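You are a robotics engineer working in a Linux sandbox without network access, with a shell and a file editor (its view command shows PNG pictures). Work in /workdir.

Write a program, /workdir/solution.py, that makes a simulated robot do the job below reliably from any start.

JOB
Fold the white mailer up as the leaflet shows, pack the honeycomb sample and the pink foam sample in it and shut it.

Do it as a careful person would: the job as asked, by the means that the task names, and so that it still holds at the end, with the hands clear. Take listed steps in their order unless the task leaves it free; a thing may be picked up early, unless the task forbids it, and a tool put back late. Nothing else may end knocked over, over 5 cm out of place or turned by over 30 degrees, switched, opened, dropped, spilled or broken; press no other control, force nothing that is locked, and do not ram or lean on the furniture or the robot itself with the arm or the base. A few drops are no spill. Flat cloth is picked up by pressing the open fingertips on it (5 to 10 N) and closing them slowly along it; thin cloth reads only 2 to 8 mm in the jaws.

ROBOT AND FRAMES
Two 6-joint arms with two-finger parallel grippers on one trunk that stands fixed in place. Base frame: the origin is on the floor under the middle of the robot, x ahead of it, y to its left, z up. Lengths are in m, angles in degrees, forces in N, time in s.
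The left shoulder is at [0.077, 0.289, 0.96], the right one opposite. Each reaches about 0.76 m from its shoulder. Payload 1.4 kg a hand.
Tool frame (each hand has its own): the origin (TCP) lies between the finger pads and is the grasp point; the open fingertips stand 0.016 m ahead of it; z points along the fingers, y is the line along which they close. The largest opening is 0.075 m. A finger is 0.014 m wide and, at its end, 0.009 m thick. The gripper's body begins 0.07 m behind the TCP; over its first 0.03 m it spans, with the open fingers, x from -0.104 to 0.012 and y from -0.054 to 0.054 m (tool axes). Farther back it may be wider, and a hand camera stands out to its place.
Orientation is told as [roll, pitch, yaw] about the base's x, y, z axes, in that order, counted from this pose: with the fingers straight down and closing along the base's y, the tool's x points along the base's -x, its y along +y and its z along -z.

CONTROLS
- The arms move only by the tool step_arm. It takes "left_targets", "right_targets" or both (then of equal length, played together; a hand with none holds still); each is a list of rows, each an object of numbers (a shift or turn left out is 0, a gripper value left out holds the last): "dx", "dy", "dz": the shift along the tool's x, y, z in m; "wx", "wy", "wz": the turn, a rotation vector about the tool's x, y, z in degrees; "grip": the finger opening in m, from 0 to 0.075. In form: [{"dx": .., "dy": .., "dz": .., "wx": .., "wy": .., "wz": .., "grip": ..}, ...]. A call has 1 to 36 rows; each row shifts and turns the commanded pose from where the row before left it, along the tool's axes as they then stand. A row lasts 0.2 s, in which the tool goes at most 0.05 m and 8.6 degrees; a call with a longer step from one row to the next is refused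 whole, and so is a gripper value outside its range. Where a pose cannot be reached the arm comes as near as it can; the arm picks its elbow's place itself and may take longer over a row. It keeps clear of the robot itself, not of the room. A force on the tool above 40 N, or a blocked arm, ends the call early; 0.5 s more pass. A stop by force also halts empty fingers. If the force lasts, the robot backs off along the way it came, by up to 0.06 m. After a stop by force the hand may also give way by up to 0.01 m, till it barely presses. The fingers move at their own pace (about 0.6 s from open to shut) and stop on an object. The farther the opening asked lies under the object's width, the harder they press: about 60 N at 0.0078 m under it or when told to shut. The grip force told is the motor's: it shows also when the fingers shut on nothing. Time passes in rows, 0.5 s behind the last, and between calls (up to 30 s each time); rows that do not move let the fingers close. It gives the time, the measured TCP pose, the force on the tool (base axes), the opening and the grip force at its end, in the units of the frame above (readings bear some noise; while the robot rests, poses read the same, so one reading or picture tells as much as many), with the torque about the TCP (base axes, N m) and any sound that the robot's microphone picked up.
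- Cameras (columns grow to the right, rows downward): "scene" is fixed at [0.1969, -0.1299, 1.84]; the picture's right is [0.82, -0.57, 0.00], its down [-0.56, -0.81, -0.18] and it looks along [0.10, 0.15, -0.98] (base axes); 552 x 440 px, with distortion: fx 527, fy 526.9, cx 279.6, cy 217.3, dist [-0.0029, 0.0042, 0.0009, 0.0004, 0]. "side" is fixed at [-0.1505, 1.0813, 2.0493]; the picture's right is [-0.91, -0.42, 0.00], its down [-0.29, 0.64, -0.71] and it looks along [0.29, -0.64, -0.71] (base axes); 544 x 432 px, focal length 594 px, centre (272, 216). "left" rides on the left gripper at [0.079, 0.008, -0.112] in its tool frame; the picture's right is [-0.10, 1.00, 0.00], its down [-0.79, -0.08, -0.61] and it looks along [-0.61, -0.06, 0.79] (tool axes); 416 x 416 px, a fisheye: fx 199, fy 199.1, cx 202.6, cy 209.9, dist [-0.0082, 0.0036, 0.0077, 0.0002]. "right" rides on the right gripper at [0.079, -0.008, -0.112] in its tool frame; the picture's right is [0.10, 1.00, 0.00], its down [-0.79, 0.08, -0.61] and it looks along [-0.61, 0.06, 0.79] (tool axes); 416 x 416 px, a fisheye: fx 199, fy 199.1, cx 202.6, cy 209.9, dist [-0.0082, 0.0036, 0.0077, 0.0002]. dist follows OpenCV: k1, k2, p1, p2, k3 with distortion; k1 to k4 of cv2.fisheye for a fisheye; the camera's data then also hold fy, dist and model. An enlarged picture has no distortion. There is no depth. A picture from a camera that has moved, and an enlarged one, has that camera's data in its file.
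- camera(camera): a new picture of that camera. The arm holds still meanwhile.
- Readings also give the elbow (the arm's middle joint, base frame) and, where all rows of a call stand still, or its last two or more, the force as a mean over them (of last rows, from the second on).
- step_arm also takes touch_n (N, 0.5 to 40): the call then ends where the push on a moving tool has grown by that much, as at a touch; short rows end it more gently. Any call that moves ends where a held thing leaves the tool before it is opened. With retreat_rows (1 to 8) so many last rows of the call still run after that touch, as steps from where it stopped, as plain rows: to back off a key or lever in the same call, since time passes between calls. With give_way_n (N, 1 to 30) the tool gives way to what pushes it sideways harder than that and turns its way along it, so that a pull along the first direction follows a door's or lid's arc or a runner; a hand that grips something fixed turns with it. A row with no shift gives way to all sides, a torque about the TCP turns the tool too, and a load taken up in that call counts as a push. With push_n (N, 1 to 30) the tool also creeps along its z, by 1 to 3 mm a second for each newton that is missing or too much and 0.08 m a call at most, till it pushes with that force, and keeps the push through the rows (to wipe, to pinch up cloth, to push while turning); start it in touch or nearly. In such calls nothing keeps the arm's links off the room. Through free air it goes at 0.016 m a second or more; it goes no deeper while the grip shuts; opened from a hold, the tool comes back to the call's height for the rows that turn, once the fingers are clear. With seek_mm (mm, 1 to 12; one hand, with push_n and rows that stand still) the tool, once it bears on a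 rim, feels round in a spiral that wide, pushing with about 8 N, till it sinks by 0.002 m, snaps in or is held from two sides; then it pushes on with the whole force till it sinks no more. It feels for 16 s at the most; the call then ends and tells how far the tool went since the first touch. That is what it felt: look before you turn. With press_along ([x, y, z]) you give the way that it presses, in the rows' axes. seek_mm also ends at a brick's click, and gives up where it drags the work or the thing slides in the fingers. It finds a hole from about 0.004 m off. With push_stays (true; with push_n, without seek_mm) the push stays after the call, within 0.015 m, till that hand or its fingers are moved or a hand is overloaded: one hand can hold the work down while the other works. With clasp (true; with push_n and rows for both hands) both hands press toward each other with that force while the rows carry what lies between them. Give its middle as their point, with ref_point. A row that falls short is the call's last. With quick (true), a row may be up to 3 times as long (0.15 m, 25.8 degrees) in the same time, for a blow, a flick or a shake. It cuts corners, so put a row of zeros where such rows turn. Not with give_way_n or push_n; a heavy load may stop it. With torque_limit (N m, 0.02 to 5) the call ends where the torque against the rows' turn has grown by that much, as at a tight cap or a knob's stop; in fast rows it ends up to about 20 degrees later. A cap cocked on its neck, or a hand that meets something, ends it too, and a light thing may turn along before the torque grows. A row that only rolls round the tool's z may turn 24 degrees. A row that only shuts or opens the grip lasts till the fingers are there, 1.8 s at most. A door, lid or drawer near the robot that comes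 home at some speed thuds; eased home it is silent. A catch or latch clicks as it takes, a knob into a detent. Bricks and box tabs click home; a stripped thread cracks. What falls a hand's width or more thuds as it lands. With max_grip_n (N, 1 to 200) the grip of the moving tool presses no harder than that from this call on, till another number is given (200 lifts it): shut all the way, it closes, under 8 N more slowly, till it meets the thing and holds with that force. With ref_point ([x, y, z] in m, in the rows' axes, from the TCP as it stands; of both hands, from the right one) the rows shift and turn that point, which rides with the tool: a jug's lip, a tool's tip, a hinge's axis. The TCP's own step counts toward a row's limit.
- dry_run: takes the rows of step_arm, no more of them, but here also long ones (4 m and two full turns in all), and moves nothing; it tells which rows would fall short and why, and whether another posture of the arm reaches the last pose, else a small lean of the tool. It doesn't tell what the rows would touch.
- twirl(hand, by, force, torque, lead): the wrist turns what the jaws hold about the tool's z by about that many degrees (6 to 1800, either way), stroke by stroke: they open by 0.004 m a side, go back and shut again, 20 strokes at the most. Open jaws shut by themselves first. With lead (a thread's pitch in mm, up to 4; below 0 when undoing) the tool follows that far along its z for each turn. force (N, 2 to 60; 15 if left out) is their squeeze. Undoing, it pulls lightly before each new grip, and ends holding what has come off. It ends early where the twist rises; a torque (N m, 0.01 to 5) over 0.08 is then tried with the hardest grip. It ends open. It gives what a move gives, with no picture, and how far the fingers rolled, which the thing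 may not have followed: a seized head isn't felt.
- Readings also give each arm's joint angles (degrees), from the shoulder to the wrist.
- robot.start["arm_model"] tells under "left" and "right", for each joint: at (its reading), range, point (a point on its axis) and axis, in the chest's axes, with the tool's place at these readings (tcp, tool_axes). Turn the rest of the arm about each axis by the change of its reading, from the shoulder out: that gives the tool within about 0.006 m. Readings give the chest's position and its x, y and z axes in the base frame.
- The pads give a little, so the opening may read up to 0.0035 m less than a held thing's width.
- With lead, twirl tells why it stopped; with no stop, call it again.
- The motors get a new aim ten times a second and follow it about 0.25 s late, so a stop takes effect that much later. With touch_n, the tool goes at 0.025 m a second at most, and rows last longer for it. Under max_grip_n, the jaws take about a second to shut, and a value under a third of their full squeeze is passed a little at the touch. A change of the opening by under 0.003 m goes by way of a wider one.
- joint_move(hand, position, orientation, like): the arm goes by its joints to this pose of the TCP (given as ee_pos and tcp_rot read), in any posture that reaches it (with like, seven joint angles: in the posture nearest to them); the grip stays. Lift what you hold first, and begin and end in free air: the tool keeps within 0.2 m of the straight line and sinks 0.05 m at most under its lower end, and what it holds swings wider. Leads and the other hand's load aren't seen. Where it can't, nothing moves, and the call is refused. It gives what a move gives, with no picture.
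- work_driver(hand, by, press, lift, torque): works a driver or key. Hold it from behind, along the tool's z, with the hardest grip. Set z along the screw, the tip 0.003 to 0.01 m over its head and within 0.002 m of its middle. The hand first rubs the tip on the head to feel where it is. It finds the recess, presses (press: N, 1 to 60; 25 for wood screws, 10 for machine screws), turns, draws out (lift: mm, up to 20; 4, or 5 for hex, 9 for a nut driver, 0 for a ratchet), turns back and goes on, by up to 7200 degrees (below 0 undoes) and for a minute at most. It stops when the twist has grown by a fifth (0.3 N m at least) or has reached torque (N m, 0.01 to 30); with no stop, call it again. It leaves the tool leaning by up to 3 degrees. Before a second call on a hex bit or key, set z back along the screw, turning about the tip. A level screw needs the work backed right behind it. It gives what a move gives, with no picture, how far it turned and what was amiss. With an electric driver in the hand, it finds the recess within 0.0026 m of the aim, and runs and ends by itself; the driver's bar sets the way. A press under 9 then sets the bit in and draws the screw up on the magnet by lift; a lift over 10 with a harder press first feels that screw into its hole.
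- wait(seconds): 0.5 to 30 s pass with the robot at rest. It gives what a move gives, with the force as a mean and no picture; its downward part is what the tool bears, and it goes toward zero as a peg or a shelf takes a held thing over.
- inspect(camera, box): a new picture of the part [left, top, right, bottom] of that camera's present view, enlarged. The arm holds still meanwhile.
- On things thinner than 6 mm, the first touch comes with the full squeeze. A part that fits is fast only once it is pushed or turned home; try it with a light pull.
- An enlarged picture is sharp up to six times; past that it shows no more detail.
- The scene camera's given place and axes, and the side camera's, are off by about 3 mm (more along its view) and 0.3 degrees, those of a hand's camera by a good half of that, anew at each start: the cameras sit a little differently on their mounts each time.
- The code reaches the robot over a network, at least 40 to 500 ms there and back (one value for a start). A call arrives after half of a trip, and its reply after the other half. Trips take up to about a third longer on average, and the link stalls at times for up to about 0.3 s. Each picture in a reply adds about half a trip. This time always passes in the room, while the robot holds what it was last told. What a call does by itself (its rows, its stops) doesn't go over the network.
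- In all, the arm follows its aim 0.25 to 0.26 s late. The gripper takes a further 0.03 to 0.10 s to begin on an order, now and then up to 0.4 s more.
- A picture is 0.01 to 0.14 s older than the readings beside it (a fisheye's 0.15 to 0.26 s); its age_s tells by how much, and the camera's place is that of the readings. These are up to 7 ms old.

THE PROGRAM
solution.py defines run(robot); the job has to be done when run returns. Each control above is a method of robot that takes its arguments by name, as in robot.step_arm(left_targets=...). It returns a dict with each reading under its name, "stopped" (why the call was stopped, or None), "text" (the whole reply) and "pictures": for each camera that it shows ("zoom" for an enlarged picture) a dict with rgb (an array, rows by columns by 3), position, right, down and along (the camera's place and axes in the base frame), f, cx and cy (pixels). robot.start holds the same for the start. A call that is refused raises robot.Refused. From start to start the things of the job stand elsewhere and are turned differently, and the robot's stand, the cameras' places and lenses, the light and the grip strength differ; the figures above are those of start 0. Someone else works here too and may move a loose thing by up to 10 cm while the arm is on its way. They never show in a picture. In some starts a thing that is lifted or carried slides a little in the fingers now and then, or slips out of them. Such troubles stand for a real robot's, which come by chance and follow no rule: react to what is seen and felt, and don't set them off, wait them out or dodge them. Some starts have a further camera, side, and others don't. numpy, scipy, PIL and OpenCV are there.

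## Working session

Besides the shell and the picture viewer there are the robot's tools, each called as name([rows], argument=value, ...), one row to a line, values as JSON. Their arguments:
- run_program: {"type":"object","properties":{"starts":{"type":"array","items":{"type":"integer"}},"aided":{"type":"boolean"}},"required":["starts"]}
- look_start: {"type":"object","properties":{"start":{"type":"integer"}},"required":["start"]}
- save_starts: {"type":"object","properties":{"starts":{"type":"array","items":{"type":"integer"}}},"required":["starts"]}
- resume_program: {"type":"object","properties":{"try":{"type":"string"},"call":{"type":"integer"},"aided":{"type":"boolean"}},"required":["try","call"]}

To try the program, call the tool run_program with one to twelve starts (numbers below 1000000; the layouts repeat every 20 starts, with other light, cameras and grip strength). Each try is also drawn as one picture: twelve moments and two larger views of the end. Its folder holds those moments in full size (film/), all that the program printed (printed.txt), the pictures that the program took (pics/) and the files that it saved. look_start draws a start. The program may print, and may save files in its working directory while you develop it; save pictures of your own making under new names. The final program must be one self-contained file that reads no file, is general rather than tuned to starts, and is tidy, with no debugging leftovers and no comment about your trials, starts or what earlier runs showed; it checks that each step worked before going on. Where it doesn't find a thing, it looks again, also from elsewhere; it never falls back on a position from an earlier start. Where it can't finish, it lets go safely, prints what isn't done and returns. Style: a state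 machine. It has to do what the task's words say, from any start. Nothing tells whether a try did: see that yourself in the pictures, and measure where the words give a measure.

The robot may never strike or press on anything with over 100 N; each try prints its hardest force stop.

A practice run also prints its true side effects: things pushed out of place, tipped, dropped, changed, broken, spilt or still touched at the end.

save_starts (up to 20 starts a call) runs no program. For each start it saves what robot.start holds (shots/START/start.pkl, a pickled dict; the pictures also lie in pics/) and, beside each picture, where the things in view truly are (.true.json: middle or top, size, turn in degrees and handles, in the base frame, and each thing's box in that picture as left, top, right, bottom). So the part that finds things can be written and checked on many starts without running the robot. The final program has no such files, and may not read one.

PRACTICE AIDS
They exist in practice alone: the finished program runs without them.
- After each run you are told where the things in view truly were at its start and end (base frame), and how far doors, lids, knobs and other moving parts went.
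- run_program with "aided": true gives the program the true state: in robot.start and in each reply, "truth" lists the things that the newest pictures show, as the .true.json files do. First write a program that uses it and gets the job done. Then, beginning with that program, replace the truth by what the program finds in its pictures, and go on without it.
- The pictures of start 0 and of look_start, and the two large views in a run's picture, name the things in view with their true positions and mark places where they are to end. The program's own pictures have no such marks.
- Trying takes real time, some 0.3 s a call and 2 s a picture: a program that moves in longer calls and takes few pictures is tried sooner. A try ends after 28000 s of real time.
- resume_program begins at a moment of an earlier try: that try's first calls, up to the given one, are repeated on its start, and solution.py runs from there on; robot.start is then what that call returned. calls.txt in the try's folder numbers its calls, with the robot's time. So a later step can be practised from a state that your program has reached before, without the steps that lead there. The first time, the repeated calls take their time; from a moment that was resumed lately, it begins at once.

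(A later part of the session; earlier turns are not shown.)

```bash
cd /workdir && ls && wc -l src/*.py && cat runs/068_start33/log.txt | cut -c1-220 | head -80
```

```text
build.py
cal.pkl
cal0.py
cal1.py
cal2.py
cal3.py
cal4.py
cal5.py
dd
dry.py
dry2.py
e.py
ev0.py
ev1.py
ev2.py
ev3.py
ev4.py
ev5.py
geo.py
k1.py
kin0.py
lg
lib4.py
lib_t.py
lk.py
lst.py
mk.py
model.py
off.py
old
opt.py
p1.py
p2.py
p3.py
pics
rect.py
rep.py
runs
sh2.py
sh3.py
sheet.py
shots
solution.py
src
src_ctx11
src_ctx12
start0
t1.py
t2.py
t3.py
t4.py
t5.py
t6.py
t7.py
t8.py
tab.py
tk1.py
tk2.py
top.py
tv1.py
tv2.py
v
vis0.py
  185 src/a_base.py
  283 src/b_see.py
  313 src/c_arm.py
  104 src/d_eyes.py
  830 src/e_job.py
  123 src/z_dev.py
 1838 total
===== 0 survey t=0
5 survey r[741 -213 212] e[3 2 2] r0 f0 g75.0/0  | [-13.4 -99. ] 20.0
6 survey r[346 -178 209] e[1 2 -1] r1 f0 g75.0/0  | [-13.4 -99.1] 19.9
7 survey l[-238 -58 212] e[-2 1 2] r0 f0 g75.0/0  | [-13.2 -98.8] 20.0
   search [0.282, 0.197, -65.111] 0.77 pink [ 179.8 -367.7  162.1] 0.748 0
===== 10 calibrate rough t=12
13 calibrate l[-218 71 149] e[0 -2 -1] r0 f0 g0.2/44 r[263 -63 150] e[0 1 0] r0 f0 g0.0/42  | [1.1 -2.5] 0.1
14 calibrate l[-128 123 139] e[3 2 -1] r0 f0 g0.2/44  | [1.1 -2.5] 0.1
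   fit 156
16 calibrate l[13 153 70] e[0 -1 0] r0 f0 g0.2/44  | [1.1 -2.5] 0.1
   fit 145
18 calibrate l[13 8 99] e[0 1 -1] r0 f0 g0.2/44  | [1. -2.6] 0.1
   fit 144
20 calibrate l[-162 56 138] e[-2 -1 -2] r0 f0 g0.2/43  | [1.1 -2.5] 0.1
   fit 184
22 calibrate l[-218 73 150] e[0 0 0] r0 f0 g0.2/43  | [1.1 -2.5] 0.1
23 calibrate r[227 -74 139] e[-2 0 -1] r0 f0 g0.0/41  | [1. -2.5] 0.1
   fit 0
25 calibrate r[218 32 68] e[0 -1 -2] r1 f0 g0.0/42  | [1.1 -2.5] 0.1
   fit 0
27 calibrate r[204 97 71] e[-1 -1 1] r0 f0 g0.0/41  | [1.1 -2.5] 0.1
   fit 0
29 calibrate r[105 -62 141] e[-3 -1 1] r0 f0 g0.0/42  | [1. -2.6] 0.1
   fit 0
31 calibrate r[265 -62 149] e[2 1 -1] r0 f0 g0.0/42  | [1.1 -2.5] 0.1
===== 31 survey t=62
36 survey r[267 -61 212] e[1 2 2] r0 f0 g0.0/42  | [1.1 -2.5] 0.1
37 survey r[312 -200 211] e[1 2 1] r0 f0 g0.0/42  | [1.1 -2.7] 0.1
38 survey l[-192 114 212] e[3 4 2] r1 f0 g0.2/44  | [1.2 -2.6] 0.1
   search [0.282, 0.197, -65.407] 0.77 pink [ 179.8 -368.4  162.4] 0.748 0
===== 41 calibrate rough t=73
44 calibrate l[-218 73 151] e[0 1 1] r0 f0 g0.2/44 r[265 -62 150] e[1 0 0] r0 f0 g0.0/41  | [1.8 -2.8] 0.4
45 calibrate l[-130 121 140] e[2 0 0] r0 f0 g0.2/44  | [1.8 -2.8] 0.4
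   fit 152
47 calibrate l[12 154 69] e[-1 1 -1] r0 f0 g0.2/44  | [1.8 -2.8] 0.4
   fit 144
49 calibrate l[13 7 98] e[0 -1 -2] r0 f0 g0.2/44  | [1.7 -2.9] 0.4
   fit 145
51 calibrate l[-162 55 136] e[-2 -1 -4] r1 f0 g0.2/44  | [1.8 -2.9] 0.4
   fit 185
53 calibrate l[-217 72 150] e[1 0 0] r0 f0 g0.2/44  | [1.8 -2.8] 0.4
54 calibrate r[229 -75 140] e[-1 -1 0] r0 f0 g0.0/41  | [1.7 -2.8] 0.4
   fit 0
56 calibrate r[218 32 67] e[1 -1 -3] r0 f0 g0.0/41  | [1.8 -2.8] 0.4
   fit 0
58 calibrate r[203 100 71] e[-2 1 1] r0 f0 g0.0/42  | [1.8 -2.8] 0.4
   fit 0
60 calibrate r[105 -62 140] e[-4 -1 0] r1 f0 g0.0/41  | [1.7 -2.9] 0.4
   fit 0
62 calibrate r[266 -62 148] e[2 1 -2] r0 f0 g0.0/41  | [1.8 -2.8] 0.4
===== 62 survey t=122
67 survey r[267 -59 212] e[1 2 2] r0 f0 g0.0/42  | [1.8 -2.9] 0.4
68 survey r[313 -199 212] e[0 1 2] r0 f0 g0.0/42  | [1.8 -3. ] 0.4
69 survey l[-194 112 212] e[1 3 2] r1 f0 g0.2/44  | [1.9 -2.9] 0.4
   search [0.282, 0.197, -65.407] 0.77 pink [ 179.8 -368.4  162.4] 0.748 0
===== 72 calibrate rough t=132
75 calibrate l[-218 74 151] e[0 2 1] r0 f0 g0.2/43 r[263 -62 148] e[-1 0 -2] r0 f0 g0.0/42  | [1.8 -2.8] 0.4
76 calibrate l[-129 122 139] e[2 1 -1] r0 f0 g0.2/44  | [1.8 -2.8] 0.4
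   fit 155
78 calibrate l[10 154 68] e[-2 1 -2] r0 f0 g0.2/44  | [1.8 -2.8] 0.4
   fit 145
80 calibrate l[14 6 98] e[1 -2 -2] r0 f0 g0.2/44  | [1.7 -2.9] 0.4
   fit 148
82 calibrate l[-161 56 137] e[-1 0 -3] r1 f0 g0.2/44  | [1.8 -2.9] 0.4
   fit 184
84 calibrate l[-218 71 149] e[0 -1 -1] r0 f0 g0.2/44  | [1.8 -2.8] 0.4
85 calibrate r[229 -74 138] e[-1 0 -2] r0 f0 g0.0/42  | [1.7 -2.8] 0.4
   fit 0
87 calibrate r[219 32 68] e[1 -2 -2] r1 f0 g0.0/41  | [1.8 -2.8] 0.4
   fit 0
89 calibrate r[204 100 71] e[-1 1 1] r0 f0 g0.0/42  | [1.7 -2.8] 0.4
   fit 0
91 calibrate r[105 -63 139] e[-3 -2 -1] r1 f0 g0.0/42  | [1.7 -2.9] 0.4
   fit 0
93 calibrate r[267 -63 148] e[3 -1 -2] r0 f0 g0.0/42  | [1.8 -2.8] 0.4
===== 93 survey t=182
98 survey r[267 -60 211] e[1 3 1] r0 f0 g0.0/42  | [1.8 -2.9] 0.4
99 survey r[311 -198 208] e[-2 2 -2] r0 f0 g0.0/42  | [1.8 -3. ] 0.4
100 survey l[-192 112 211] e[3 3 1] r1 f0 g0.2/44  | [1.9 -2.9] 0.4
   search [0.282, 0.197, -65.407] 0.77 pink [ 179.8 -368.4  162.4] 0.748 0
```

```bash
cd /workdir && cat src/d_eyes.py
```

```text
# ---------------------------------------------------------------- the cameras

ERROR_SIZES = np.r_[0.008, 0.015, 0.015, 0.06, 0.05, 0.06, [0.003] * 6, 0.015, 0.006, [0.004] * 4]
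FIXED = np.zeros(3 + len(PANELS))


class Eyes:
    """Takes pictures, and calibrates arms and cameras on the flat blank."""

    def __init__(self, rig):
        self.rig = rig
        self.scene = rig.robot.start['pictures']['scene']
        self.scene_shift, self.scene_turn = np.zeros(3), np.eye(3)
        self.rounds = []

    def hand(self, hand):
        arm = self.rig.arms[hand]
        picture = self.rig.call('camera', camera=hand)['pictures'][hand]
        doubt = (0.008, 0.07) if not self.rounds else (0.001 + 0.0005 * norm(arm.load[:3]), 0.006)
        return View(picture, *arm.lens(arm.posture_in(picture), arm.errors), doubt)

    def overhead(self, centre=None, radius=0.26):
        """The scene camera's whole picture, or an enlarged part round a point."""
        if centre is None:
            picture = self.rig.call('camera', camera='scene')['pictures']['scene']
        else:
            whole = View(self.scene, *picture_pose(self.scene), (0, 0))
            half = radius / norm(centre - whole.lens) * self.scene['f']
            corners = np.clip(whole.project(centre) + [[-half], [half]], 0, self.scene['rgb'].shape[1::-1])
            picture = self.rig.call('inspect', camera='scene', box=corners.ravel().astype(int).tolist())['pictures']['zoom']
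        lens, axes = picture_pose(picture)
        doubt = (0.004, 0.006) if not self.rounds else (0.001, 0.0005)
        return View(picture, lens + self.scene_shift, self.scene_turn @ axes, doubt)

    def sight(self, hand, blank):
        """The arm's posture and its camera's pose in the blank's frame, or None if the blank is not seen well."""
        view = self.hand(hand)
        view.doubt = np.repeat((0.008, 0.03 if self.rounds else 0.07), 3)
        _, (points,) = fit([view], blank, FIXED, rounds=11)
        if points < 80:
            return None
        return hand, self.rig.arms[hand].posture_in(view.picture), blank.local(view.lens), blank.R.T @ view.axes

    def misplacement(self, hand, blank):
        """The level shift from where the arm's model has the fingertips to where the hand's camera puts them."""
        view, tip = self.hand(hand), self.rig.arms[hand].tip()[0]
        lens, axes = view.lens, view.axes
        view.doubt = np.repeat((0.008, 0.03), 3)
        _, (points,) = fit([view], blank, FIXED, rounds=11)
        return (view.lens + view.axes @ axes.T @ (tip - lens) - tip) * [1, 1, 0] * (points > 55)

    def calibrate(self, blank, sightings):
        """Fits the arms' errors and the blank's place to these and earlier sightings. Returns whether they agree."""
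        rounds, arms = self.rounds + [(blank.pose, sightings)], self.rig.arms

        def unpack(x):
            errors = x[:36].reshape(2, 18) * ERROR_SIZES
            errors[:, 16] += 0.02 * x[36]       # the trunk leans under both arms alike
            places = [Frame(pose + shift * [0.01, 0.01, 1]) for (pose, _), shift in zip(rounds, x[37:].reshape(-1, 3))]
            return dict(zip(HANDS, errors)), places

        def misses(x):
            errors, places = unpack(x)
            rows = [x]
            for place, (_, seen) in zip(places, rounds):
                for hand, posture, lens, axes in seen:
                    p, R = arms[hand].lens(posture, errors[hand])
                    twist = rotvec(place.R @ axes @ R.T)
                    lever = R @ arms[hand].mount[1].T @ (TIP - arms[hand].mount[0])
                    rows += [(place.point(lens) - p + np.cross(twist, lever)) / 0.0005, twist / 0.002]
            return np.concatenate(rows)

        result = least_squares(misses, np.zeros(37 + 3 * len(rounds)), loss='soft_l1', f_scale=2, ftol=1e-4)
        if np.percentile(np.abs(result.fun[len(result.x):]), 90) > 4:
            return False
        errors, places = unpack(result.x)
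        for hand, arm in arms.items():
            arm.errors = errors[hand]
        blank.place(places[-1].pose)
        self.rounds = rounds
        return True

    def align_scene(self, blank):
        view = self.overhead(blank.point((0, 70, 0)))
        view.doubt = np.repeat((0.004, 0.008), 3)
        _, (points,) = fit([view], blank, FIXED)
        if points > 60:
            lens, axes = picture_pose(view.picture)
            self.scene_shift, self.scene_turn = view.lens - lens, view.axes @ axes.T

    def measure(self, box, unsure):
        """Finds the mailer's place and folds, near its last place or else farther off. A hand on it hides much."""
        enough = 0.3 if any(arm.load.any() for arm in self.rig.arms.values()) else 0.5
        views, found = [self.hand(hand) for hand in HANDS], []
        for centre, reach in ((box.point((0, 40, 50)), 0.024), (None, 0.15)):
            trial = Mailer(box.pose, box.folds)
            found.append((track([*map(copy, views), self.overhead(centre)], trial, unsure, reach), trial))
            if found[-1][0] > enough:
                break
        support, best = max(found, key=lambda pair: pair[0])
        if support < 0.2:
            raise Trouble('the mailer is not to be seen')
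        box.place(best.pose)
        box.folds.update(best.folds)
```

```bash
cd /workdir && cat src/b_see.py
```

```text
# ---------------------------------------------------------------- seeing

TINTS = {'card': (0, 0), 'table': (0.21, 0.10), 'honeycomb': (-0.34, 0.49), 'foam': (-0.25, -0.09)}  # log G/R, G/B
SAMPLE_HALF = np.array([50, 27])
SAMPLE_HEIGHT = {'honeycomb': 18, 'foam': 17}


def picture_pose(picture):
    return np.array(picture['position']), square_up([picture[axis] for axis in ('right', 'down', 'along')])


def ramp(x, low, high):
    return np.clip((x - low) / (high - low), 0, 1)


class View:
    """A picture sorted by colour, its camera's pose, and the doubt in that pose (m, radians)."""

    def __init__(self, picture, lens, axes, doubt):
        self.picture, self.lens, self.axes, self.doubt = picture, lens, axes, np.repeat(doubt, 3)
        red, green, blue = cv2.split(cv2.GaussianBlur(picture['rgb'].astype(np.float32), (0, 0), 0.6) + 1)
        tint = np.log(np.dstack([green / red, green / blue]))
        table = (tint.sum(2) > 0.2) & (np.abs(tint[..., 0] - tint[..., 1] - 0.1) < 0.35) & (green > 45)
        table = cv2.erode(table.astype(np.uint8), np.ones((5, 5))) > 0
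        cast, level = (np.median(tint[table], 0) - TINTS['table'], np.median(green[table])) if table.any() else (0, 120)
        tint = tint - cast * ramp(green, 256, 240)[..., None]
        self.red, self.light = red, green / level
        self.brown = cv2.GaussianBlur((tint[..., 1] - tint[..., 0]) * ramp(self.light, 0.2, 0.4), (0, 0), 0.8)
        self.maps = {name: (ramp(norm(tint - colour), 0.1 + 0.3 * norm(colour), 0.05 + 0.2 * norm(colour))
                            * ramp(self.light, 0.3, 0.45)).astype(np.float32) for name, colour in TINTS.items()}
        self.maps['card'] = (ramp(norm(tint), 0.17, 0.1) * ramp(self.light, 0.65, 0.9)).astype(np.float32)
        self.solid = (ramp(norm(tint), 0.2, 0.12) * ramp(self.light, 0.4, 0.55)
                      * interp(self.light, [0.6, 1.2], [2, 1])).astype(np.float32)

    def project(self, points):
        c, q = self.picture, (points - self.lens) @ self.axes
        if c.get('model') == 'fisheye':
            off_axis = norm(q[..., :2]) + 1e-9
            angle = np.arctan2(off_axis, q[..., 2])
            xy = q[..., :2] * (angle * np.polyval([*c['dist'][::-1], 1], angle ** 2) / off_axis)[..., None]
        else:
            xy = q[..., :2] / np.maximum(q[..., 2:], 1e-3)
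        return xy * [c['f'], c.get('fy', c['f'])] + [c['cx'], c['cy']]

    @staticmethod
    def read(image, pixels):
        if not pixels.size:
            return np.zeros(pixels.shape[:-1])
        rows = pixels.astype(np.float32).reshape(-1, *pixels.shape[-2:])
        return cv2.remap(image, rows, None, cv2.INTER_LINEAR).reshape(pixels.shape[:-1])


def rim_of(outline, spacing=6):
    """Points along a convex outline, and the outward normal at each."""
    corners = np.array([(*corner, 0) for corner in outline], float)
    points, normals = [], []
    for a, b in zip(corners, np.roll(corners, -1, 0)):
        count, out = int(norm(b - a) / spacing), unit(np.cross(b - a, UP))
        points += [a + (b - a) * (k + 0.5) / count for k in range(count)]
        normals += [out * np.sign(out @ (a - corners.mean(0)))] * count
    return np.array(points), np.array(normals)


def lineage(name):
    return [name] + lineage(PANELS[name].parent) if name else []


def inside(rim, normals, spots):
    """Whether each spot lies within a convex rim."""
    sides = np.r_[True, norm(np.diff(normals, axis=0)) > 1e-6]
    return (spots @ normals[sides].T <= (rim * normals).sum(1)[sides]).all(1)


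RIMS = [rim_of(panel.outline) for panel in PANELS.values()]
OWNER = np.concatenate([[i] * len(points) for i, (points, _) in enumerate(RIMS)])
HANGS_ON = np.array([[fold in lineage(name) for fold in PANELS] for name in PANELS])
CUT = ~np.any([inside(*rim, np.vstack([points + normals / 2 for points, normals in RIMS])) for rim in RIMS], 0)


class Shape:
    """The mailer's panels and their rims in the base frame."""

    def __init__(self, mailer):
        self.origin = mailer.origin
        self.frames = [(mailer.R @ R, mailer.point(t)) for R, t in (panel_frame(name, mailer.folds) for name in PANELS)]
        self.points = np.vstack([points @ R.T / 1000 + t for (points, _), (R, t) in zip(RIMS, self.frames)])
        self.outward = np.vstack([normals @ R.T for (_, normals), (R, _) in zip(RIMS, self.frames)])
        self.faces = np.array([R[:, 2] for R, _ in self.frames])[OWNER]

    def motions(self):
        """How each rim point moves with x, y, yaw and each fold."""
        axes = np.array([R @ [*panel.axis, 0] for panel, (R, _) in zip(PANELS.values(), self.frames)])
        pivots = np.array([R @ [*panel.pivot, 0] / 1000 + t for panel, (R, t) in zip(PANELS.values(), self.frames)])
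        hinges = np.cross(axes, self.points[:, None] - pivots) * HANGS_ON[OWNER][..., None]
        shifts = np.broadcast_to(np.eye(3)[:2], (len(OWNER), 2, 3))
        spin = np.cross(UP, self.points - self.origin)[:, None]
        return np.hstack([shifts, np.radians(spin), np.radians(hinges)])

    def cast(self, lens, points):
        """For the rays from the lens through these points: how far beyond each point (m) the first panel is hit."""
        first = np.full(len(points), np.inf)
        for rim, (R, t) in zip(RIMS, self.frames):
            eye, rays = (lens - t) @ R, (points - lens) @ R
            share = -eye[2] / (rays[:, 2] + 1e-12)
            hit = (share > 0) & (share < first) & inside(*rim, 1000 * (eye + rays * share[:, None]))
            first[hit] = share[hit]
        return (first - 1) * norm(points - lens)


class Edges:
    """The rim points that a view should show, as steps from card to table or as the brown of a cut edge."""

    def __init__(self, view, shape, among=slice(None)):
        index = np.arange(len(OWNER))[among]
        index = index[shape.cast(view.lens, shape.points[index]) > -0.004]
        points, outward, faces = shape.points[index], shape.outward[index], shape.faces[index]
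        sight, along = view.lens - points, np.cross(faces, outward)
        pixel = norm(sight) / view.picture['f']
        facing, flat = (outward * unit(sight)).sum(1), (faces * unit(sight)).sum(1)
        across = unit(np.cross(along, sight))
        margin = across * (3 * pixel * np.sign((across * outward).sum(1)))[:, None]
        points = points + faces * (HALF_CARD / 1000 * np.sign(flat) * (facing < 0))[:, None]
        brown = CUT[index] & (facing > 0.35) & (points[:, 2] > TABLE + 0.01)
        step = (np.abs(flat) > 0.15) & np.isinf(shape.cast(view.lens, points + margin))
        step &= ~brown | (facing * 2 * HALF_CARD / 1000 < 1.5 * pixel)
        pick = np.r_[np.flatnonzero(step), np.flatnonzero(brown)]
        self.view, self.index, self.points, self.brown = view, index[pick], points[pick], np.arange(len(pick)) >= step.sum()
        self.width = (2.5 + facing * HALF_CARD / 1000 / pixel)[pick, None]
        self.pixels = view.project(self.points)
        self.normals = unit((view.project(self.points + 0.001 * along[pick]) - self.pixels)[:, ::-1] * [1, -1])
        self.normals *= np.sign(((view.project(self.points + margin[pick]) - self.pixels) * self.normals).sum(1))[:, None]

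    def slopes(self):
        """How many pixels each point goes outward for a metre's shift along x, y and z."""
        shifted = self.view.project(self.points[:, None] + np.eye(3) * 1e-4)
        return ((shifted - self.pixels[:, None]) * self.normals[:, None]).sum(2) / 1e-4

    def strength(self, steps):
        """How much the picture looks like the edge at these pixel offsets from each point."""
        view = self.view

        def read(image, shift):
            return view.read(image, self.pixels[:, None] + (steps + shift)[..., None] * self.normals[:, None])
        drop = (read(view.red, -0.75) - read(view.red, 0.75)) / 20
        drop *= read(view.solid, -2.5) * read(view.maps['table'], 2.5)
        ridge = read(view.brown, 0) - np.maximum(read(view.brown, -self.width), read(view.brown, self.width))
        return np.maximum(np.where(self.brown[:, None], ridge / 0.1, drop), 0)

    def match(self, spread):
        """Offset of the likeliest edge from each point, and the trust in it."""
        steps = np.arange(-1, 1.01, 1 / 40) * (2 + 2.5 * spread)[:, None]
        strength = self.strength(steps)
        best = np.argmax(strength * np.exp(-0.5 * (steps / (1 + 2 * spread[:, None])) ** 2), 1)[:, None]
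        peak = strength ** 3 * (np.abs(steps - np.take_along_axis(steps, best, 1)) < 2)
        return (peak * steps).sum(1) / (peak.sum(1) + 1e-9), ramp(np.take_along_axis(strength, best, 1)[:, 0], 0.2, 0.6)

    def support(self):
        """For each point, up to 1 if its edge is there and down to -1 if the table shows in place of the card."""
        found = ramp(self.strength(np.arange(-2, 2.1, 0.5)[None]).max(1), 0.2, 0.6)
        around = self.pixels[:, None] + np.array([-3, -1.5, 0, 1.5, 3])[:, None] * self.normals[:, None]
        return 1.15 * found - 0.15 - 0.85 * self.view.read(self.view.maps['table'], around).min(1)


def fit(views, mailer, doubt, rounds=9):
    """Moves the mailer's place and folds, and the cameras, till the model's rims lie on the edges in the views.
    Returns the doubt that is left, and the number of rim points that each view confirms."""
    doubt = np.r_[doubt, np.concatenate([view.doubt for view in views])]
    own = len(doubt) - 6 * len(views)
    moved, spread = np.zeros(len(doubt)), np.eye(len(doubt))
    for _ in range(rounds):
        shape, rows, offsets, trusts, noises = Shape(mailer), [], [], [], []
        motions = shape.motions()
        for i, view in enumerate(views):
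            edges = Edges(view, shape)
            row, slopes = np.zeros((len(edges.index), len(doubt))), edges.slopes()
            row[:, :own] = np.einsum('nkj,nj->nk', motions[edges.index], slopes)
            row[:, own + 6 * i:own + 6 * i + 6] = np.hstack([-slopes, np.cross(slopes, edges.points - view.lens)])
            row *= doubt
            reach = np.minimum(np.sqrt(((row @ spread) * row).sum(1)), 14)
            offset, trust = edges.match(reach)
            rows.append(row), offsets.append(offset), trusts.append(trust), noises.append(0.5 + reach / 2)
        J, offset, trust, noise = map(np.concatenate, (rows, offsets, trusts, noises))
        step = np.zeros(len(doubt))
        for power in (1, 1, 1, 2, 2, 2):
            weight = trust / (1 + ((offset - J @ step) / noise) ** 2) ** power / noise ** 2
            left = np.linalg.inv(J.T * weight @ J / 3 + np.eye(len(doubt)))
            step = left @ (J.T @ (weight * offset) / 3 - moved)
        moved, spread = moved + step, 0.35 * spread + 0.65 * left
        change = step * doubt
        mailer.place(mailer.pose + change[:3])
        for name, angle in zip(PANELS, change[3:own]):
            mailer.folds[name] += angle
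        for view, nudge in zip(views, change[own:].reshape(-1, 6)):
            view.lens, view.axes = view.lens + nudge[:3], rot(nudge[3:]) @ view.axes
    agree = np.split(trust * (np.abs(offset - J @ step) < 1), np.cumsum([len(row) for row in rows])[:-1])
    return (np.sqrt(np.diag(left)) * doubt)[:own], [part.sum() for part in agree]


def search(probes, centre, spans, steps):
    """The place (x, y, yaw) near the centre at which the probes agree best with the pictures, and how well.
    A probe is a view, a map of it, points in mm and the weight of the map at each point."""
    spans, steps = np.array(spans, float), np.array(steps, float)
    while True:
        xs, ys, yaws = (c + np.arange(-(span // step), span // step + 1) * step
                        for c, span, step in zip(centre, spans, steps))
        origins = np.array([(x, y, TABLE) for x in xs for y in ys])
        scores = np.array([sum(view.read(image, view.project(origins[:, None] + points @ turn(z=yaw).T / 1000)) @ weights
                               for view, image, points, weights in probes) for yaw in yaws])
        k, i = np.unravel_index(scores.argmax(), scores.shape)
        centre = np.array([*origins[i, :2], yaws[k]])
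        if steps[0] < 0.001:
            return centre, scores[k, i]
        spans, steps = steps * 1.01, steps / 3


def mailer_probes(views, mailer):
    """Card lies just inside the mailer's outline as each view sees it, and the table just outside."""
    shape, probes = Shape(mailer), []
    for view in views:
        edges = Edges(view, shape)
        index = edges.index[~edges.brown][::3]
        points = np.vstack([shape.points[index] + shape.outward[index] * mm / 1000 for mm in (-14, -4, 4, 14)])
        weights = np.repeat([1, 1, -1, -1], len(index)) / (len(points) + 1) / len(views)
        probes.append((view, view.maps['card'] - view.maps['table'], mailer.local(points), weights))
    return probes


def edges_of(views, mailer, names=PANELS):
    shape, among = Shape(mailer), np.isin(OWNER, [list(PANELS).index(name) for name in names])
    return [Edges(view, shape, among) for view in views]


def settings(name):
    """The angles at which a fold may be found. A side flap's three folds go together, and it stands only if rolled in."""
    if not name.endswith('outer'):
        return [{name: angle} for angle in range(0, 60 if name == 'base' else 125, 3)]
    folds = [name.replace('outer', part) for part in ('outer', 'top', 'inner')]
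    loose = [(outer, top, inner) for top, inner in ((1, 0), (18, 22), (36, 62), (53, 62)) for outer in range(0, 70, 3)]
    return [dict(zip(folds, angles)) for angles in [*loose, (90, 82, 98)]]


def scan(views, mailer, name, unsure):
    """Tries a fold at all its angles, and takes the best if the views clearly favour it over the present one.
    Edges that the other panels account for do not count."""
    choices = settings(name)
    present = {fold: mailer.folds[fold] for fold in choices[0]}
    moving = [panel for panel in PANELS if name in lineage(panel)]
    loose = set(unsure) & set(moving) - set(present)
    names = [panel for panel in moving if not loose & set(lineage(panel))]
    taken = [edges.pixels[edges.support() > 0.5] for edges in edges_of(views, mailer, set(PANELS) - set(moving))]

    def score(choice):
        total = -interp(abs(choice[name] - present[name]), [0, 25], [0, 4])
        for edges, pixels in zip(edges_of(views, Mailer(mailer.pose, mailer.folds | choice), names), taken):
            total += np.minimum(edges.support(), norm(edges.pixels[:, None] - pixels).min(1, initial=9) > 4).sum()
        return total
    mailer.folds.update(max([present, *choices], key=score))


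def track(views, mailer, unsure, reach):
    """Finds the mailer within a reach (m) of its last place, and then its folds. Returns the mean support."""
    spans, steps = np.array([1, 1, 300]) * reach, np.array([1, 1, 400]) * reach / 6
    mailer.place(search(mailer_probes(views, mailer), mailer.pose, spans, steps)[0])
    poses = [(view.lens, view.axes) for view in views]
    for _ in range(2):
        for name in PANELS:
            if name in unsure and not name.endswith(('top', 'inner')):
                scan(views, mailer, name, unsure)
        for view, pose in zip(views, poses):
            view.lens, view.axes = pose
        fit(views, mailer, np.r_[0.004, 0.004, 1.5, [5 if name in unsure else 3 * (name != 'base') for name in PANELS]])
    return np.concatenate([edges.support() for edges in edges_of(views, mailer)]).mean()


def sample_probes(views, name, floor):
    """A sample's colour lies just inside its outline, and not just outside."""
    rim, outward = rim_of(oblong(-SAMPLE_HALF[0], SAMPLE_HALF[0], -SAMPLE_HALF[1], SAMPLE_HALF[1]), 17)
    layers = [(-10, 1), (-2, 1), (-2, 0), (2, 0), (2, 1), (10, 1)]
    points = np.vstack([rim + outward * mm + UP * (floor + SAMPLE_HEIGHT[name] * top) for mm, top in layers])
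    weights = np.repeat([-np.sign(mm) for mm, _ in layers], len(rim)) / len(points) / len(views)
    return [(view, view.maps[name] - np.maximum(view.maps['table'], view.maps['card']), points, weights)
            for view in views]
```

```bash
cd /workdir && sed -n 1,330p src/e_job.py
```

```text
# ---------------------------------------------------------------- the job

STEPS = {                               # the states in their order, each with the folds that it may change
    'survey': '', 'calibrate rough': '', 'make_room honeycomb': '', 'make_room foam': '', 'place_blank': '',
    'calibrate fine': '', 'lift_back': 'base back', 'tip_blank': 'base back', 'fold_front': 'base front back',
    'fold_back': 'base back',
    'fold_ears left': 'front back left_front_ear left_back_ear',
    'fold_ears right': 'front back right_front_ear right_back_ear',
    'fold_side left': 'back left_outer left_top left_inner',
    'fold_side right': 'right_outer right_top right_inner',
    'pack honeycomb': '', 'check_packed honeycomb': '', 'pack foam': '', 'check_packed foam': '',
    'fold_tuck': 'tuck', 'fold_wing right': 'tuck right_wing', 'fold_wing left': 'tuck left_wing',
    'shut_lid': 'lid tuck'}
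NEXT, AGAIN = 'next', 'again'
MOST_VISITS = 7
PLACE_FOR_SIDES = 0.38, 0.19, -85       # x, y and yaw at which both arms reach all that they need to
PLACE_FOR_PACKING = 0.38, 0.10, -85
PLACE_FOR_CLOSING = 0.375, 0.115, -85
CREASE_TIME = 12                        # s for which a fold is held so that it sets
LOOKOUTS = {'left': [(0.30, 0.42, 0.95), (0.30, 0.24, 0.98), (0.33, 0.10, 0.98)],
            'right': [(0.27, -0.17, 0.95), (0.33, -0.13, 0.99), (0.24, -0.23, 0.98)]}
SIGHTING_POSES = {                      # u, v, z, spin, to_u, to_v
    'left': [(-180, 60, 120, -40, -10, -10), (-50, 130, 50, -80, 20, 10), (-10, -10, 80, 60, 0, 30),
             (-190, -10, 120, 90, 50, 0), (-170, 10, 80, 70, 40, 30), (-30, -50, 120, 40, -10, 30),
             (-20, 130, 120, -70, -10, 10), (-80, 150, 80, -80, 60, 30)],
    'right': [(220, -30, 120, -10, -10, -10), (180, 70, 50, -10, -60, 30), (150, 130, 50, 50, -30, 30),
              (100, -50, 120, 90, 10, 20), (180, -40, 120, 90, -60, 10), (80, 10, 60, 30, 10, 30),
              (60, -20, 80, -50, -20, 30), (170, 30, 50, -60, -40, -10)]}
OPEN_BOX = {name: 88 for name in PANELS if not name.endswith(('base', 'lid', 'tuck', 'wing'))}
STACK = {'honeycomb': 2.8, 'foam': 20.8}    # height of each sample's underside in the mailer
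CLOSING = [(0, 61, 0, 0.02), (3, 75, 0.06, 0.06), (7, 90, 0.14, 0.1), (12, 100, 0.28, 0.13), (19, 106, 0.32, 0.16),
           (26, 111, 0.2, 0.17), (33, 116, 0.14, 0.18), (41, 120, 0.12, 0.18), (48, 122, 0.12, 0.18),
           (54, 122, 0.13, 0.17), (60, 121, 0.15, 0.16), (65, 118, 0.2, 0.15),
           (70, 114, 0.2, 0.14)]        # angles of the lid and the tuck, and the moments that they need


def steps_from(state):
    return list(STEPS)[list(STEPS).index(state):]


def closing_stations(lid, tuck):
    """A lid that is part of the way down is kept there till its tuck is folded under."""
    if lid < 15:
        return CLOSING
    under = min(lid, 48), 122, 0.05, 0.18
    return [*np.linspace((lid, tuck, 0, 0.02), under, 7), *(station for station in CLOSING if station[0] > under[0])]


def near(pose, place, mm, degrees):
    return norm(pose[:2] - place[:2]) < mm / 1000 and abs(pose[2] - place[2]) < degrees


def sample_rim(pose, margin=0):
    half_u, half_v = SAMPLE_HALF + margin
    return Frame(pose).point(rim_of(oblong(-half_u, half_u, -half_v, half_v), 12)[0])


def blank_covers(place, points, margin):
    spots = Frame(place).local(points)[..., :2]
    return np.any([((spots > np.min(panel.outline, 0) - margin) & (spots < np.max(panel.outline, 0) + margin)).all(-1)
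                   for panel in PANELS.values()], 0)


def brushes(mailer, path):
    """Whether the hand would touch the standing parts of a mailer along a path."""
    rims = Shape(mailer).points
    rims = rims[rims[:, 2] > TABLE + 0.03]
    for a, b in zip(path, path[1:]):
        for k in np.linspace(0, 1, 9):
            spots = (rims - a.p - k * (b.p - a.p)) @ a.R @ rot(k * rotvec(a.R.T @ b.R))
            if any(((spots > low) & (spots < high)).all(1).any() for low, high in HAND_BULK):
                return True
    return False


def table_grid(xs, ys):
    return np.array([[(x, y, TABLE) for y in ys] for x in xs])


class Hands:
    """The moves that the states share."""

    def __init__(self, robot):
        self.rig = Rig(robot)
        self.arms, self.move = self.rig.arms, self.rig.move
        self.eyes = Eyes(self.rig)
        self.box = Mailer(PLACE_FOR_SIDES)
        self.folds = self.box.folds
        self.views, self.tries = [], 0
        self.table_end = self.place_for_walls = self.place_for_packing = self.place_for_closing = None

    def look(self, **expected):
        """Measures the mailer anew; the folds that were worked on are given with the angles expected."""
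        self.folds.update(expected)
        self.rig.wait(0.5)
        self.eyes.measure(self.box, list(expected))

    def home(self, *hands):
        spots = {hand: self.box.way((SIDE[hand] * 230, -10, 130), lean(0, -SIDE[hand] * 25, 5)) for hand in hands}
        self.rig.move_both({hand: [spot, spot.opened(0)] for hand, spot in spots.items()}, **BRISK)

    def press(self, hand, spot, force):
        self.move(hand, spot.raised(55), spot.raised(6), **BRISK)
        self.move(hand, spot.pressing(3), spot.pushing(self.box.R @ force), step=8)

    def unpress(self, hand, spot):
        self.move(hand, spot.pressing(3), spot.raised(2), spot.raised(30), **BRISK)

    def hold_flap(self):
        spot = self.box.way((146, 5, 6), lean(0, -35, 0), 0)
        self.press('right', spot, (0, 0, -14))
        return spot

    def fingertip(self, hand, p):
        """The shut fingers at a point, leaning as far as the reach demands."""
        direction, distance = self.arms[hand].bearing(p)
        return way(p, turn(z=direction) @ turn(y=-interp(distance, [0.3, 0.58, 0.68], [0, 35, 52])) @ FINGERS_DOWN, 0)

    def drag(self, place):
        """Slides the blank with a fingertip on each side flap."""
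        def finger(hand, pose):
            return self.fingertip(hand, Frame(pose).point((SIDE[hand] * 135, interp(self.box.pose[0], [0.25, 0.4], [40, 10]), 4)))
        way_left = 1.15 * (place - self.box.pose)       # the card slips a little under the fingers
        count = int(max(norm(way_left[:2]) / 0.008, abs(way_left[2]) / 3)) + 1
        stations = [{hand: finger(hand, self.box.pose + way_left * k / count) for hand in HANDS} for k in range(count + 2)]
        self.rig.move_both({hand: [w.raised(66), w.raised(11)] for hand, w in stations[0].items()}, **BRISK)
        self.rig.move_both({hand: [w.raised(2), w.pressing(9)] for hand, w in stations[0].items()}, step=8)
        self.rig.move_both({hand: [a[hand].pushing(4.5 * unit(b[hand].p - a[hand].p) - 9 * UP)
                                   for a, b in zip(stations, stations[1:])] for hand in HANDS})
        ends = {hand: way(self.arms[hand].tip()[0], w.R) for hand, w in stations[count].items()}
        self.rig.move_both({hand: [w.pressing(7), w.raised(4), w.raised(50)] for hand, w in ends.items()})
        self.box.place(place)
        self.home(*HANDS)
        self.look()

    def meet_edge(self, hand, spot, along, force):
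        """Sets the shut fingers down at a spot beside a cut edge and slides them against it."""
        arm, start = self.arms[hand], spot.moved(-along * (0.005 if self.tries < 2 else 0.011))
        down = 4 * UP * (spot.p[2] < TABLE + 0.001)
        self.move(hand, start.raised(50), start.raised(16), **BRISK)
        self.move(hand, start.raised(5), step=3)
        self.rig.settle(hand, 1)
        self.move(hand, start.raised(-1), start.raised(-1).pushing(-down), step=4)
        for _ in range(5):
            before = arm.tip()[0]
            self.move(hand, way(before + 0.002 * along, spot.R).pushing(force * along - 0.875 * down), step=2)
            if (arm.tip()[0] - before) @ along < 0.001:
                if (spot.p - arm.tip()[0]) @ along < 0.001:
                    break
                force += 1.5
        return arm.tip()[0]

    def lift_by_edge(self, hand, panel, point, hinge, folds_at, axes_at, angles, forces):
        """Swings a flat panel up by friction: the fingers press its cut edge toward the hinge and go along the arc.
        The forces are for meeting the edge, for holding on to it and for lifting."""
        box, (meet, hold, lift) = self.box, forces

        def edge(angle):
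            return on(panel, folds_at(angle), *point, -0.5)

        def at(angle, share=1):
            force = hold * unit(hinge - edge(angle)) + inward(panel, folds_at(angle)) * interp(angle, [0, 14], [0, lift])
            return box.way(edge(angle) + offset, axes_at(angle), 0, force * share)
        first, last = angles
        along = unit((hinge - edge(first)) * [1, 1, 0])
        spot = edge(first) - 7 * along - UP * min(edge(first)[2], 10)
        offset = box.local(self.meet_edge(hand, box.way(spot, axes_at(first), 0), box.R @ along, meet)) - edge(first)
        self.move(hand, *(at(a) for a in np.r_[first:first + 18:3, first + 18:last:5, last]))
        self.move(hand, *(at(a, interp(a, [45, 80], [0, 0.8])) for a in range(last - 10, 34, -10)))
        return at(40, 0)

    def front_grip(self, hand, angle=90, grip=0):
        u, R = (55, lean(90, -30, 0)) if hand == 'right' else (-50, lean(-90, 28, 0))
        return self.box.way(on('front', {'front': angle}, u, -82), turn(x=90 - angle) @ R, grip)

    def pinch_front(self, hand, angle, gap):
        around = self.front_grip(hand, min(self.folds['front'], 90), gap)
        self.move(hand, around.backed(70), **BRISK)
        self.rig.settle(hand, 3)
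        self.move(hand, around, step=12)
        self.move(hand, around.opened(12), self.front_grip(hand, angle), step=2, rest=3)
        if not 0.5 < self.arms[hand].opening < 6:
            raise Trouble('the front wall is not in the jaws')

    def hold_front(self, hand, place, angle=90, gap=45):
        """Pinches the front wall, carries the mailer to a place and holds it down."""
        self.pinch_front(hand, angle, gap)
        if not near(self.box.pose, place, 12, 4):
            self.box.place(place)
            self.move(hand, self.front_grip(hand, angle).pressing(1), step=10, swing=3)
            self.rig.settle(hand)
        self.move(hand, self.front_grip(hand, angle).pressing(9))
        self.folds['front'] = angle
        self.home(OTHER[hand])
        self.look()

    def let_go(self, hand, gap, back):
        """Eases off, opens the jaws and draws them back from what they held."""
        arm = self.arms[hand]
        held = way(*arm.tip(arm.wanted))
        self.move(hand, held, held.opened(gap), rest=3)
        self.move(hand, held.backed(back))
        self.home(hand)

    def bring_to(self, place, mm=25, degrees=6):
        if not near(self.box.pose, place, mm, degrees):
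            hand = 'left' if self.box.pose[1] > 0.1 else 'right'
            self.hold_front(hand, place, gap=32)
            self.let_go(hand, 30, 70)
            self.look()

    def riding(self, hand):
        """A function that moves the mailer's model along with the hand that holds it."""
        (p0, R0), pose = self.arms[hand].tip(), self.box.pose

        def ride():
            p, R = self.arms[hand].tip()
            spin = np.degrees(rotvec(R @ R0.T)[2])
            self.box.place([*(p[:2] + turn(z=spin)[:2, :2] @ (pose[:2] - p0[:2])), pose[2] + spin])
        return ride

    def hold_for_side(self, holder):
        """Holds the mailer down by the lid or by the finished side wall."""
        def lid_grip(angle, grip=0):
            return self.box.way(on('lid', {'back': angle}, 70, 155), turn(x=0.7 * (angle - 90)) @ lean(90, -70, 0), grip)
        if holder == 'right':
            around = lid_grip(self.folds['back'] + self.folds['lid'] / 2, 55)
            self.move(holder, around.backed(110), **BRISK)
            self.move(holder, around, step=15)
            self.move(holder, around.opened(10), around.opened(0), rest=3)
            self.move(holder, around.opened(0).pressing(3), lid_grip(90).pressing(4), step=5)
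            self.move(holder, lid_grip(90).pressing(9))
        else:
            self.move(holder, self.side_grip(holder, 30, 40).backed(70), **BRISK)
            self.move(holder, self.side_grip(holder, 30, 40), step=12)
            self.move(holder, self.side_grip(holder, 30, 0), rest=4)
            self.move(holder, self.side_grip(holder, 30).pressing(8))
        if not 0.5 < self.arms[holder].opening < 14:
            raise Trouble('the mailer is not in the jaws')
        self.look(back=88)

    def lift_side_flap(self, hand):
        """Breaks the side flap's crease, so that it stays up at a slant."""
        box, s = self.box, SIDE[hand]
        outer, top, inner = (f'{hand}_{part}' for part in ('outer', 'top', 'inner'))
        for attempt in range(4):
            if on(inner, self.folds, s * 222, 0)[2] > 58:
                return
            if attempt == 3:
                raise Trouble('the side flap does not stay up')
            bent, first = dict(self.folds), max(self.folds[outer], 0)
            end = self.lift_by_edge(
                hand, inner, (s * 222, -22), np.array([s * 98.4, -22, 0]),
                lambda a: {outer: a} | {name: bent[name] + interp(a - first, [0, 14], [0, 6]) for name in (top, inner)},
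                lambda a: lean(0, 0, interp(a, [10, 70], [0, 22])), (first, 85), (4, 3, 1.3))
            self.move(hand, end._replace(R=box.R @ lean(0, 0, 22)).moved(box.R @ [s * 0.03, 0, 0]))
            self.look(**{outer: 40, top: 3, inner: 0})

    def roll_inner_wall(self, hand):
        """Stands the side flap up and, with the jaws astride it, rolls its inner wall over the ears."""
        s, box = SIDE[hand], self.box
        mirror = np.array([-s, 1, 1])

        def axes(slant):
            return turn(y=s * slant) @ lean(0, 0, 28)

        def at(roll):
            slant, top = interp(roll, [0, 60, 120], [40, 30, 0]), min(90, roll * 0.85)
            back = np.array([-cosd(roll), 0, sind(roll)])
            touch = (np.array([-98.4 + 6.8 * sind(top), -10, 60.2 + 6.8 * cosd(top)])
                     + 20 * np.array([sind(roll), 0, cosd(roll)]) + back * interp(roll, [0, 50], [6, 1.4]))
            force = -unit(back + UP * interp(roll, [0, 60, 120], [0, 0.3, 1])) * interp(roll, [0, 20, 100], [2, 4, 4.5])
            return box.way((touch - 21 * np.array([cosd(slant), 0, sind(slant)])) * mirror, axes(slant), 42, force * mirror)
        if self.folds[f'{hand}_top'] + self.folds[f'{hand}_inner'] < 70:
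            first, way_in = 0, ((235, 45, 35, 0), (195, 50, 35, 0), (160, 70, 40, 0), (130, 88, 45, 0), (114, 92, 45, 0))
        else:       # the flap has been rolled before, and hangs over the ears
            first, way_in = 110, ((200, 80, 45, 64), (142, 53, 45, 64), (119, 59, 45, 60), (82, 55, 25, 48))
        self.move(hand, *(box.way((s * u, -10, z), axes(slant), grip) for u, z, slant, grip in way_in))
        self.move(hand, *(at(roll) for roll in range(first, 121, 10)), step=5)
        self.rig.wait(8)

    def side_grip(self, hand, z, grip=None, push=0, u=95):
        return self.box.way((SIDE[hand] * u, -12 + interp(z, [20, 48], [0, 2]), z), lean(0, 0, 28), grip,
                            (0, 0.3 * push, -push))

    def latch(self, hand, gaps):
        """Squeezes the rolled wall flat, then strokes it down with a light grip till its tab clicks into the slot."""
        self.move(hand, self.side_grip(hand, 24))
        self.move(hand, self.side_grip(hand, 24, 4), rest=6)
        for gap in gaps:
            self.move(hand, self.side_grip(hand, 24, 15), rest=3)
            self.move(hand, self.side_grip(hand, 24, gap), rest=4)
            for z, push in ((22, 5), (20, 9), (18, 12), (15, 14)):
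                if not self.rig.clicks:
                    self.move(hand, self.side_grip(hand, z, None, push), step=2)
            self.move(hand, self.side_grip(hand, 19, None, 3))
            if self.rig.clicks:
                break
        self.move(hand, self.side_grip(hand, 20, 22), rest=3)
        self.move(hand, self.side_grip(hand, 24))

    def find_sample(self, name):
        """Looks for a sample on the table, from one place after another."""
        for lookout in LOOKOUTS['right']:
            self.move('right', way(lookout, FINGERS_DOWN, 75), rest=5, **BRISK)
            self.views = [self.eyes.hand('right'), self.eyes.overhead()]
            pose, score = max((search(sample_probes([view], name, 0), (0.42, 0, 0), (0.27, 0.47, 89), (0.015, 0.015, 15))
                               for view in self.views), key=lambda found: found[1])
            if score > 0.42 and self.table_seen(sample_rim(pose, 20)).mean() > 0.35:
                return pose
        return None

    def table_seen(self, points):
        return np.max([view.read(view.maps['table'], view.project(points)) for view in self.views], 0) > 0.5

    @staticmethod
    def sample_grip(pose, floor, grasp):
        """In the mailer, the hand leans a little away from the lid."""
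        spin, slant = grasp
        away = 9 if floor else 0
        return Frame(pose + [0, 0, spin]).way((0, 0, floor + 5 + away / 3), turn(x=away) @ lean(90, -slant, 0))

    def over_mailer(self, goal, slant):
        return self.sample_grip(np.r_[Frame(goal).point((0, -14, 0))[:2], goal[2]], 88, (0, slant))

    def route(self, pose, goal, floor, grasp):
        """Where the hand takes a sample up, turns it, comes over its goal and sets it down."""
        take, put = self.sample_grip(pose, 0, grasp), self.sample_grip(goal, floor, (0, grasp[1]))
        beside = Frame(goal).point((190, -45, 0)) if floor else (take.p + put.p) / 2
        between = self.sample_grip(np.r_[beside[:2], self.arms['right'].bearing(beside)[0] - 180], 0, (0, grasp[1]))
```

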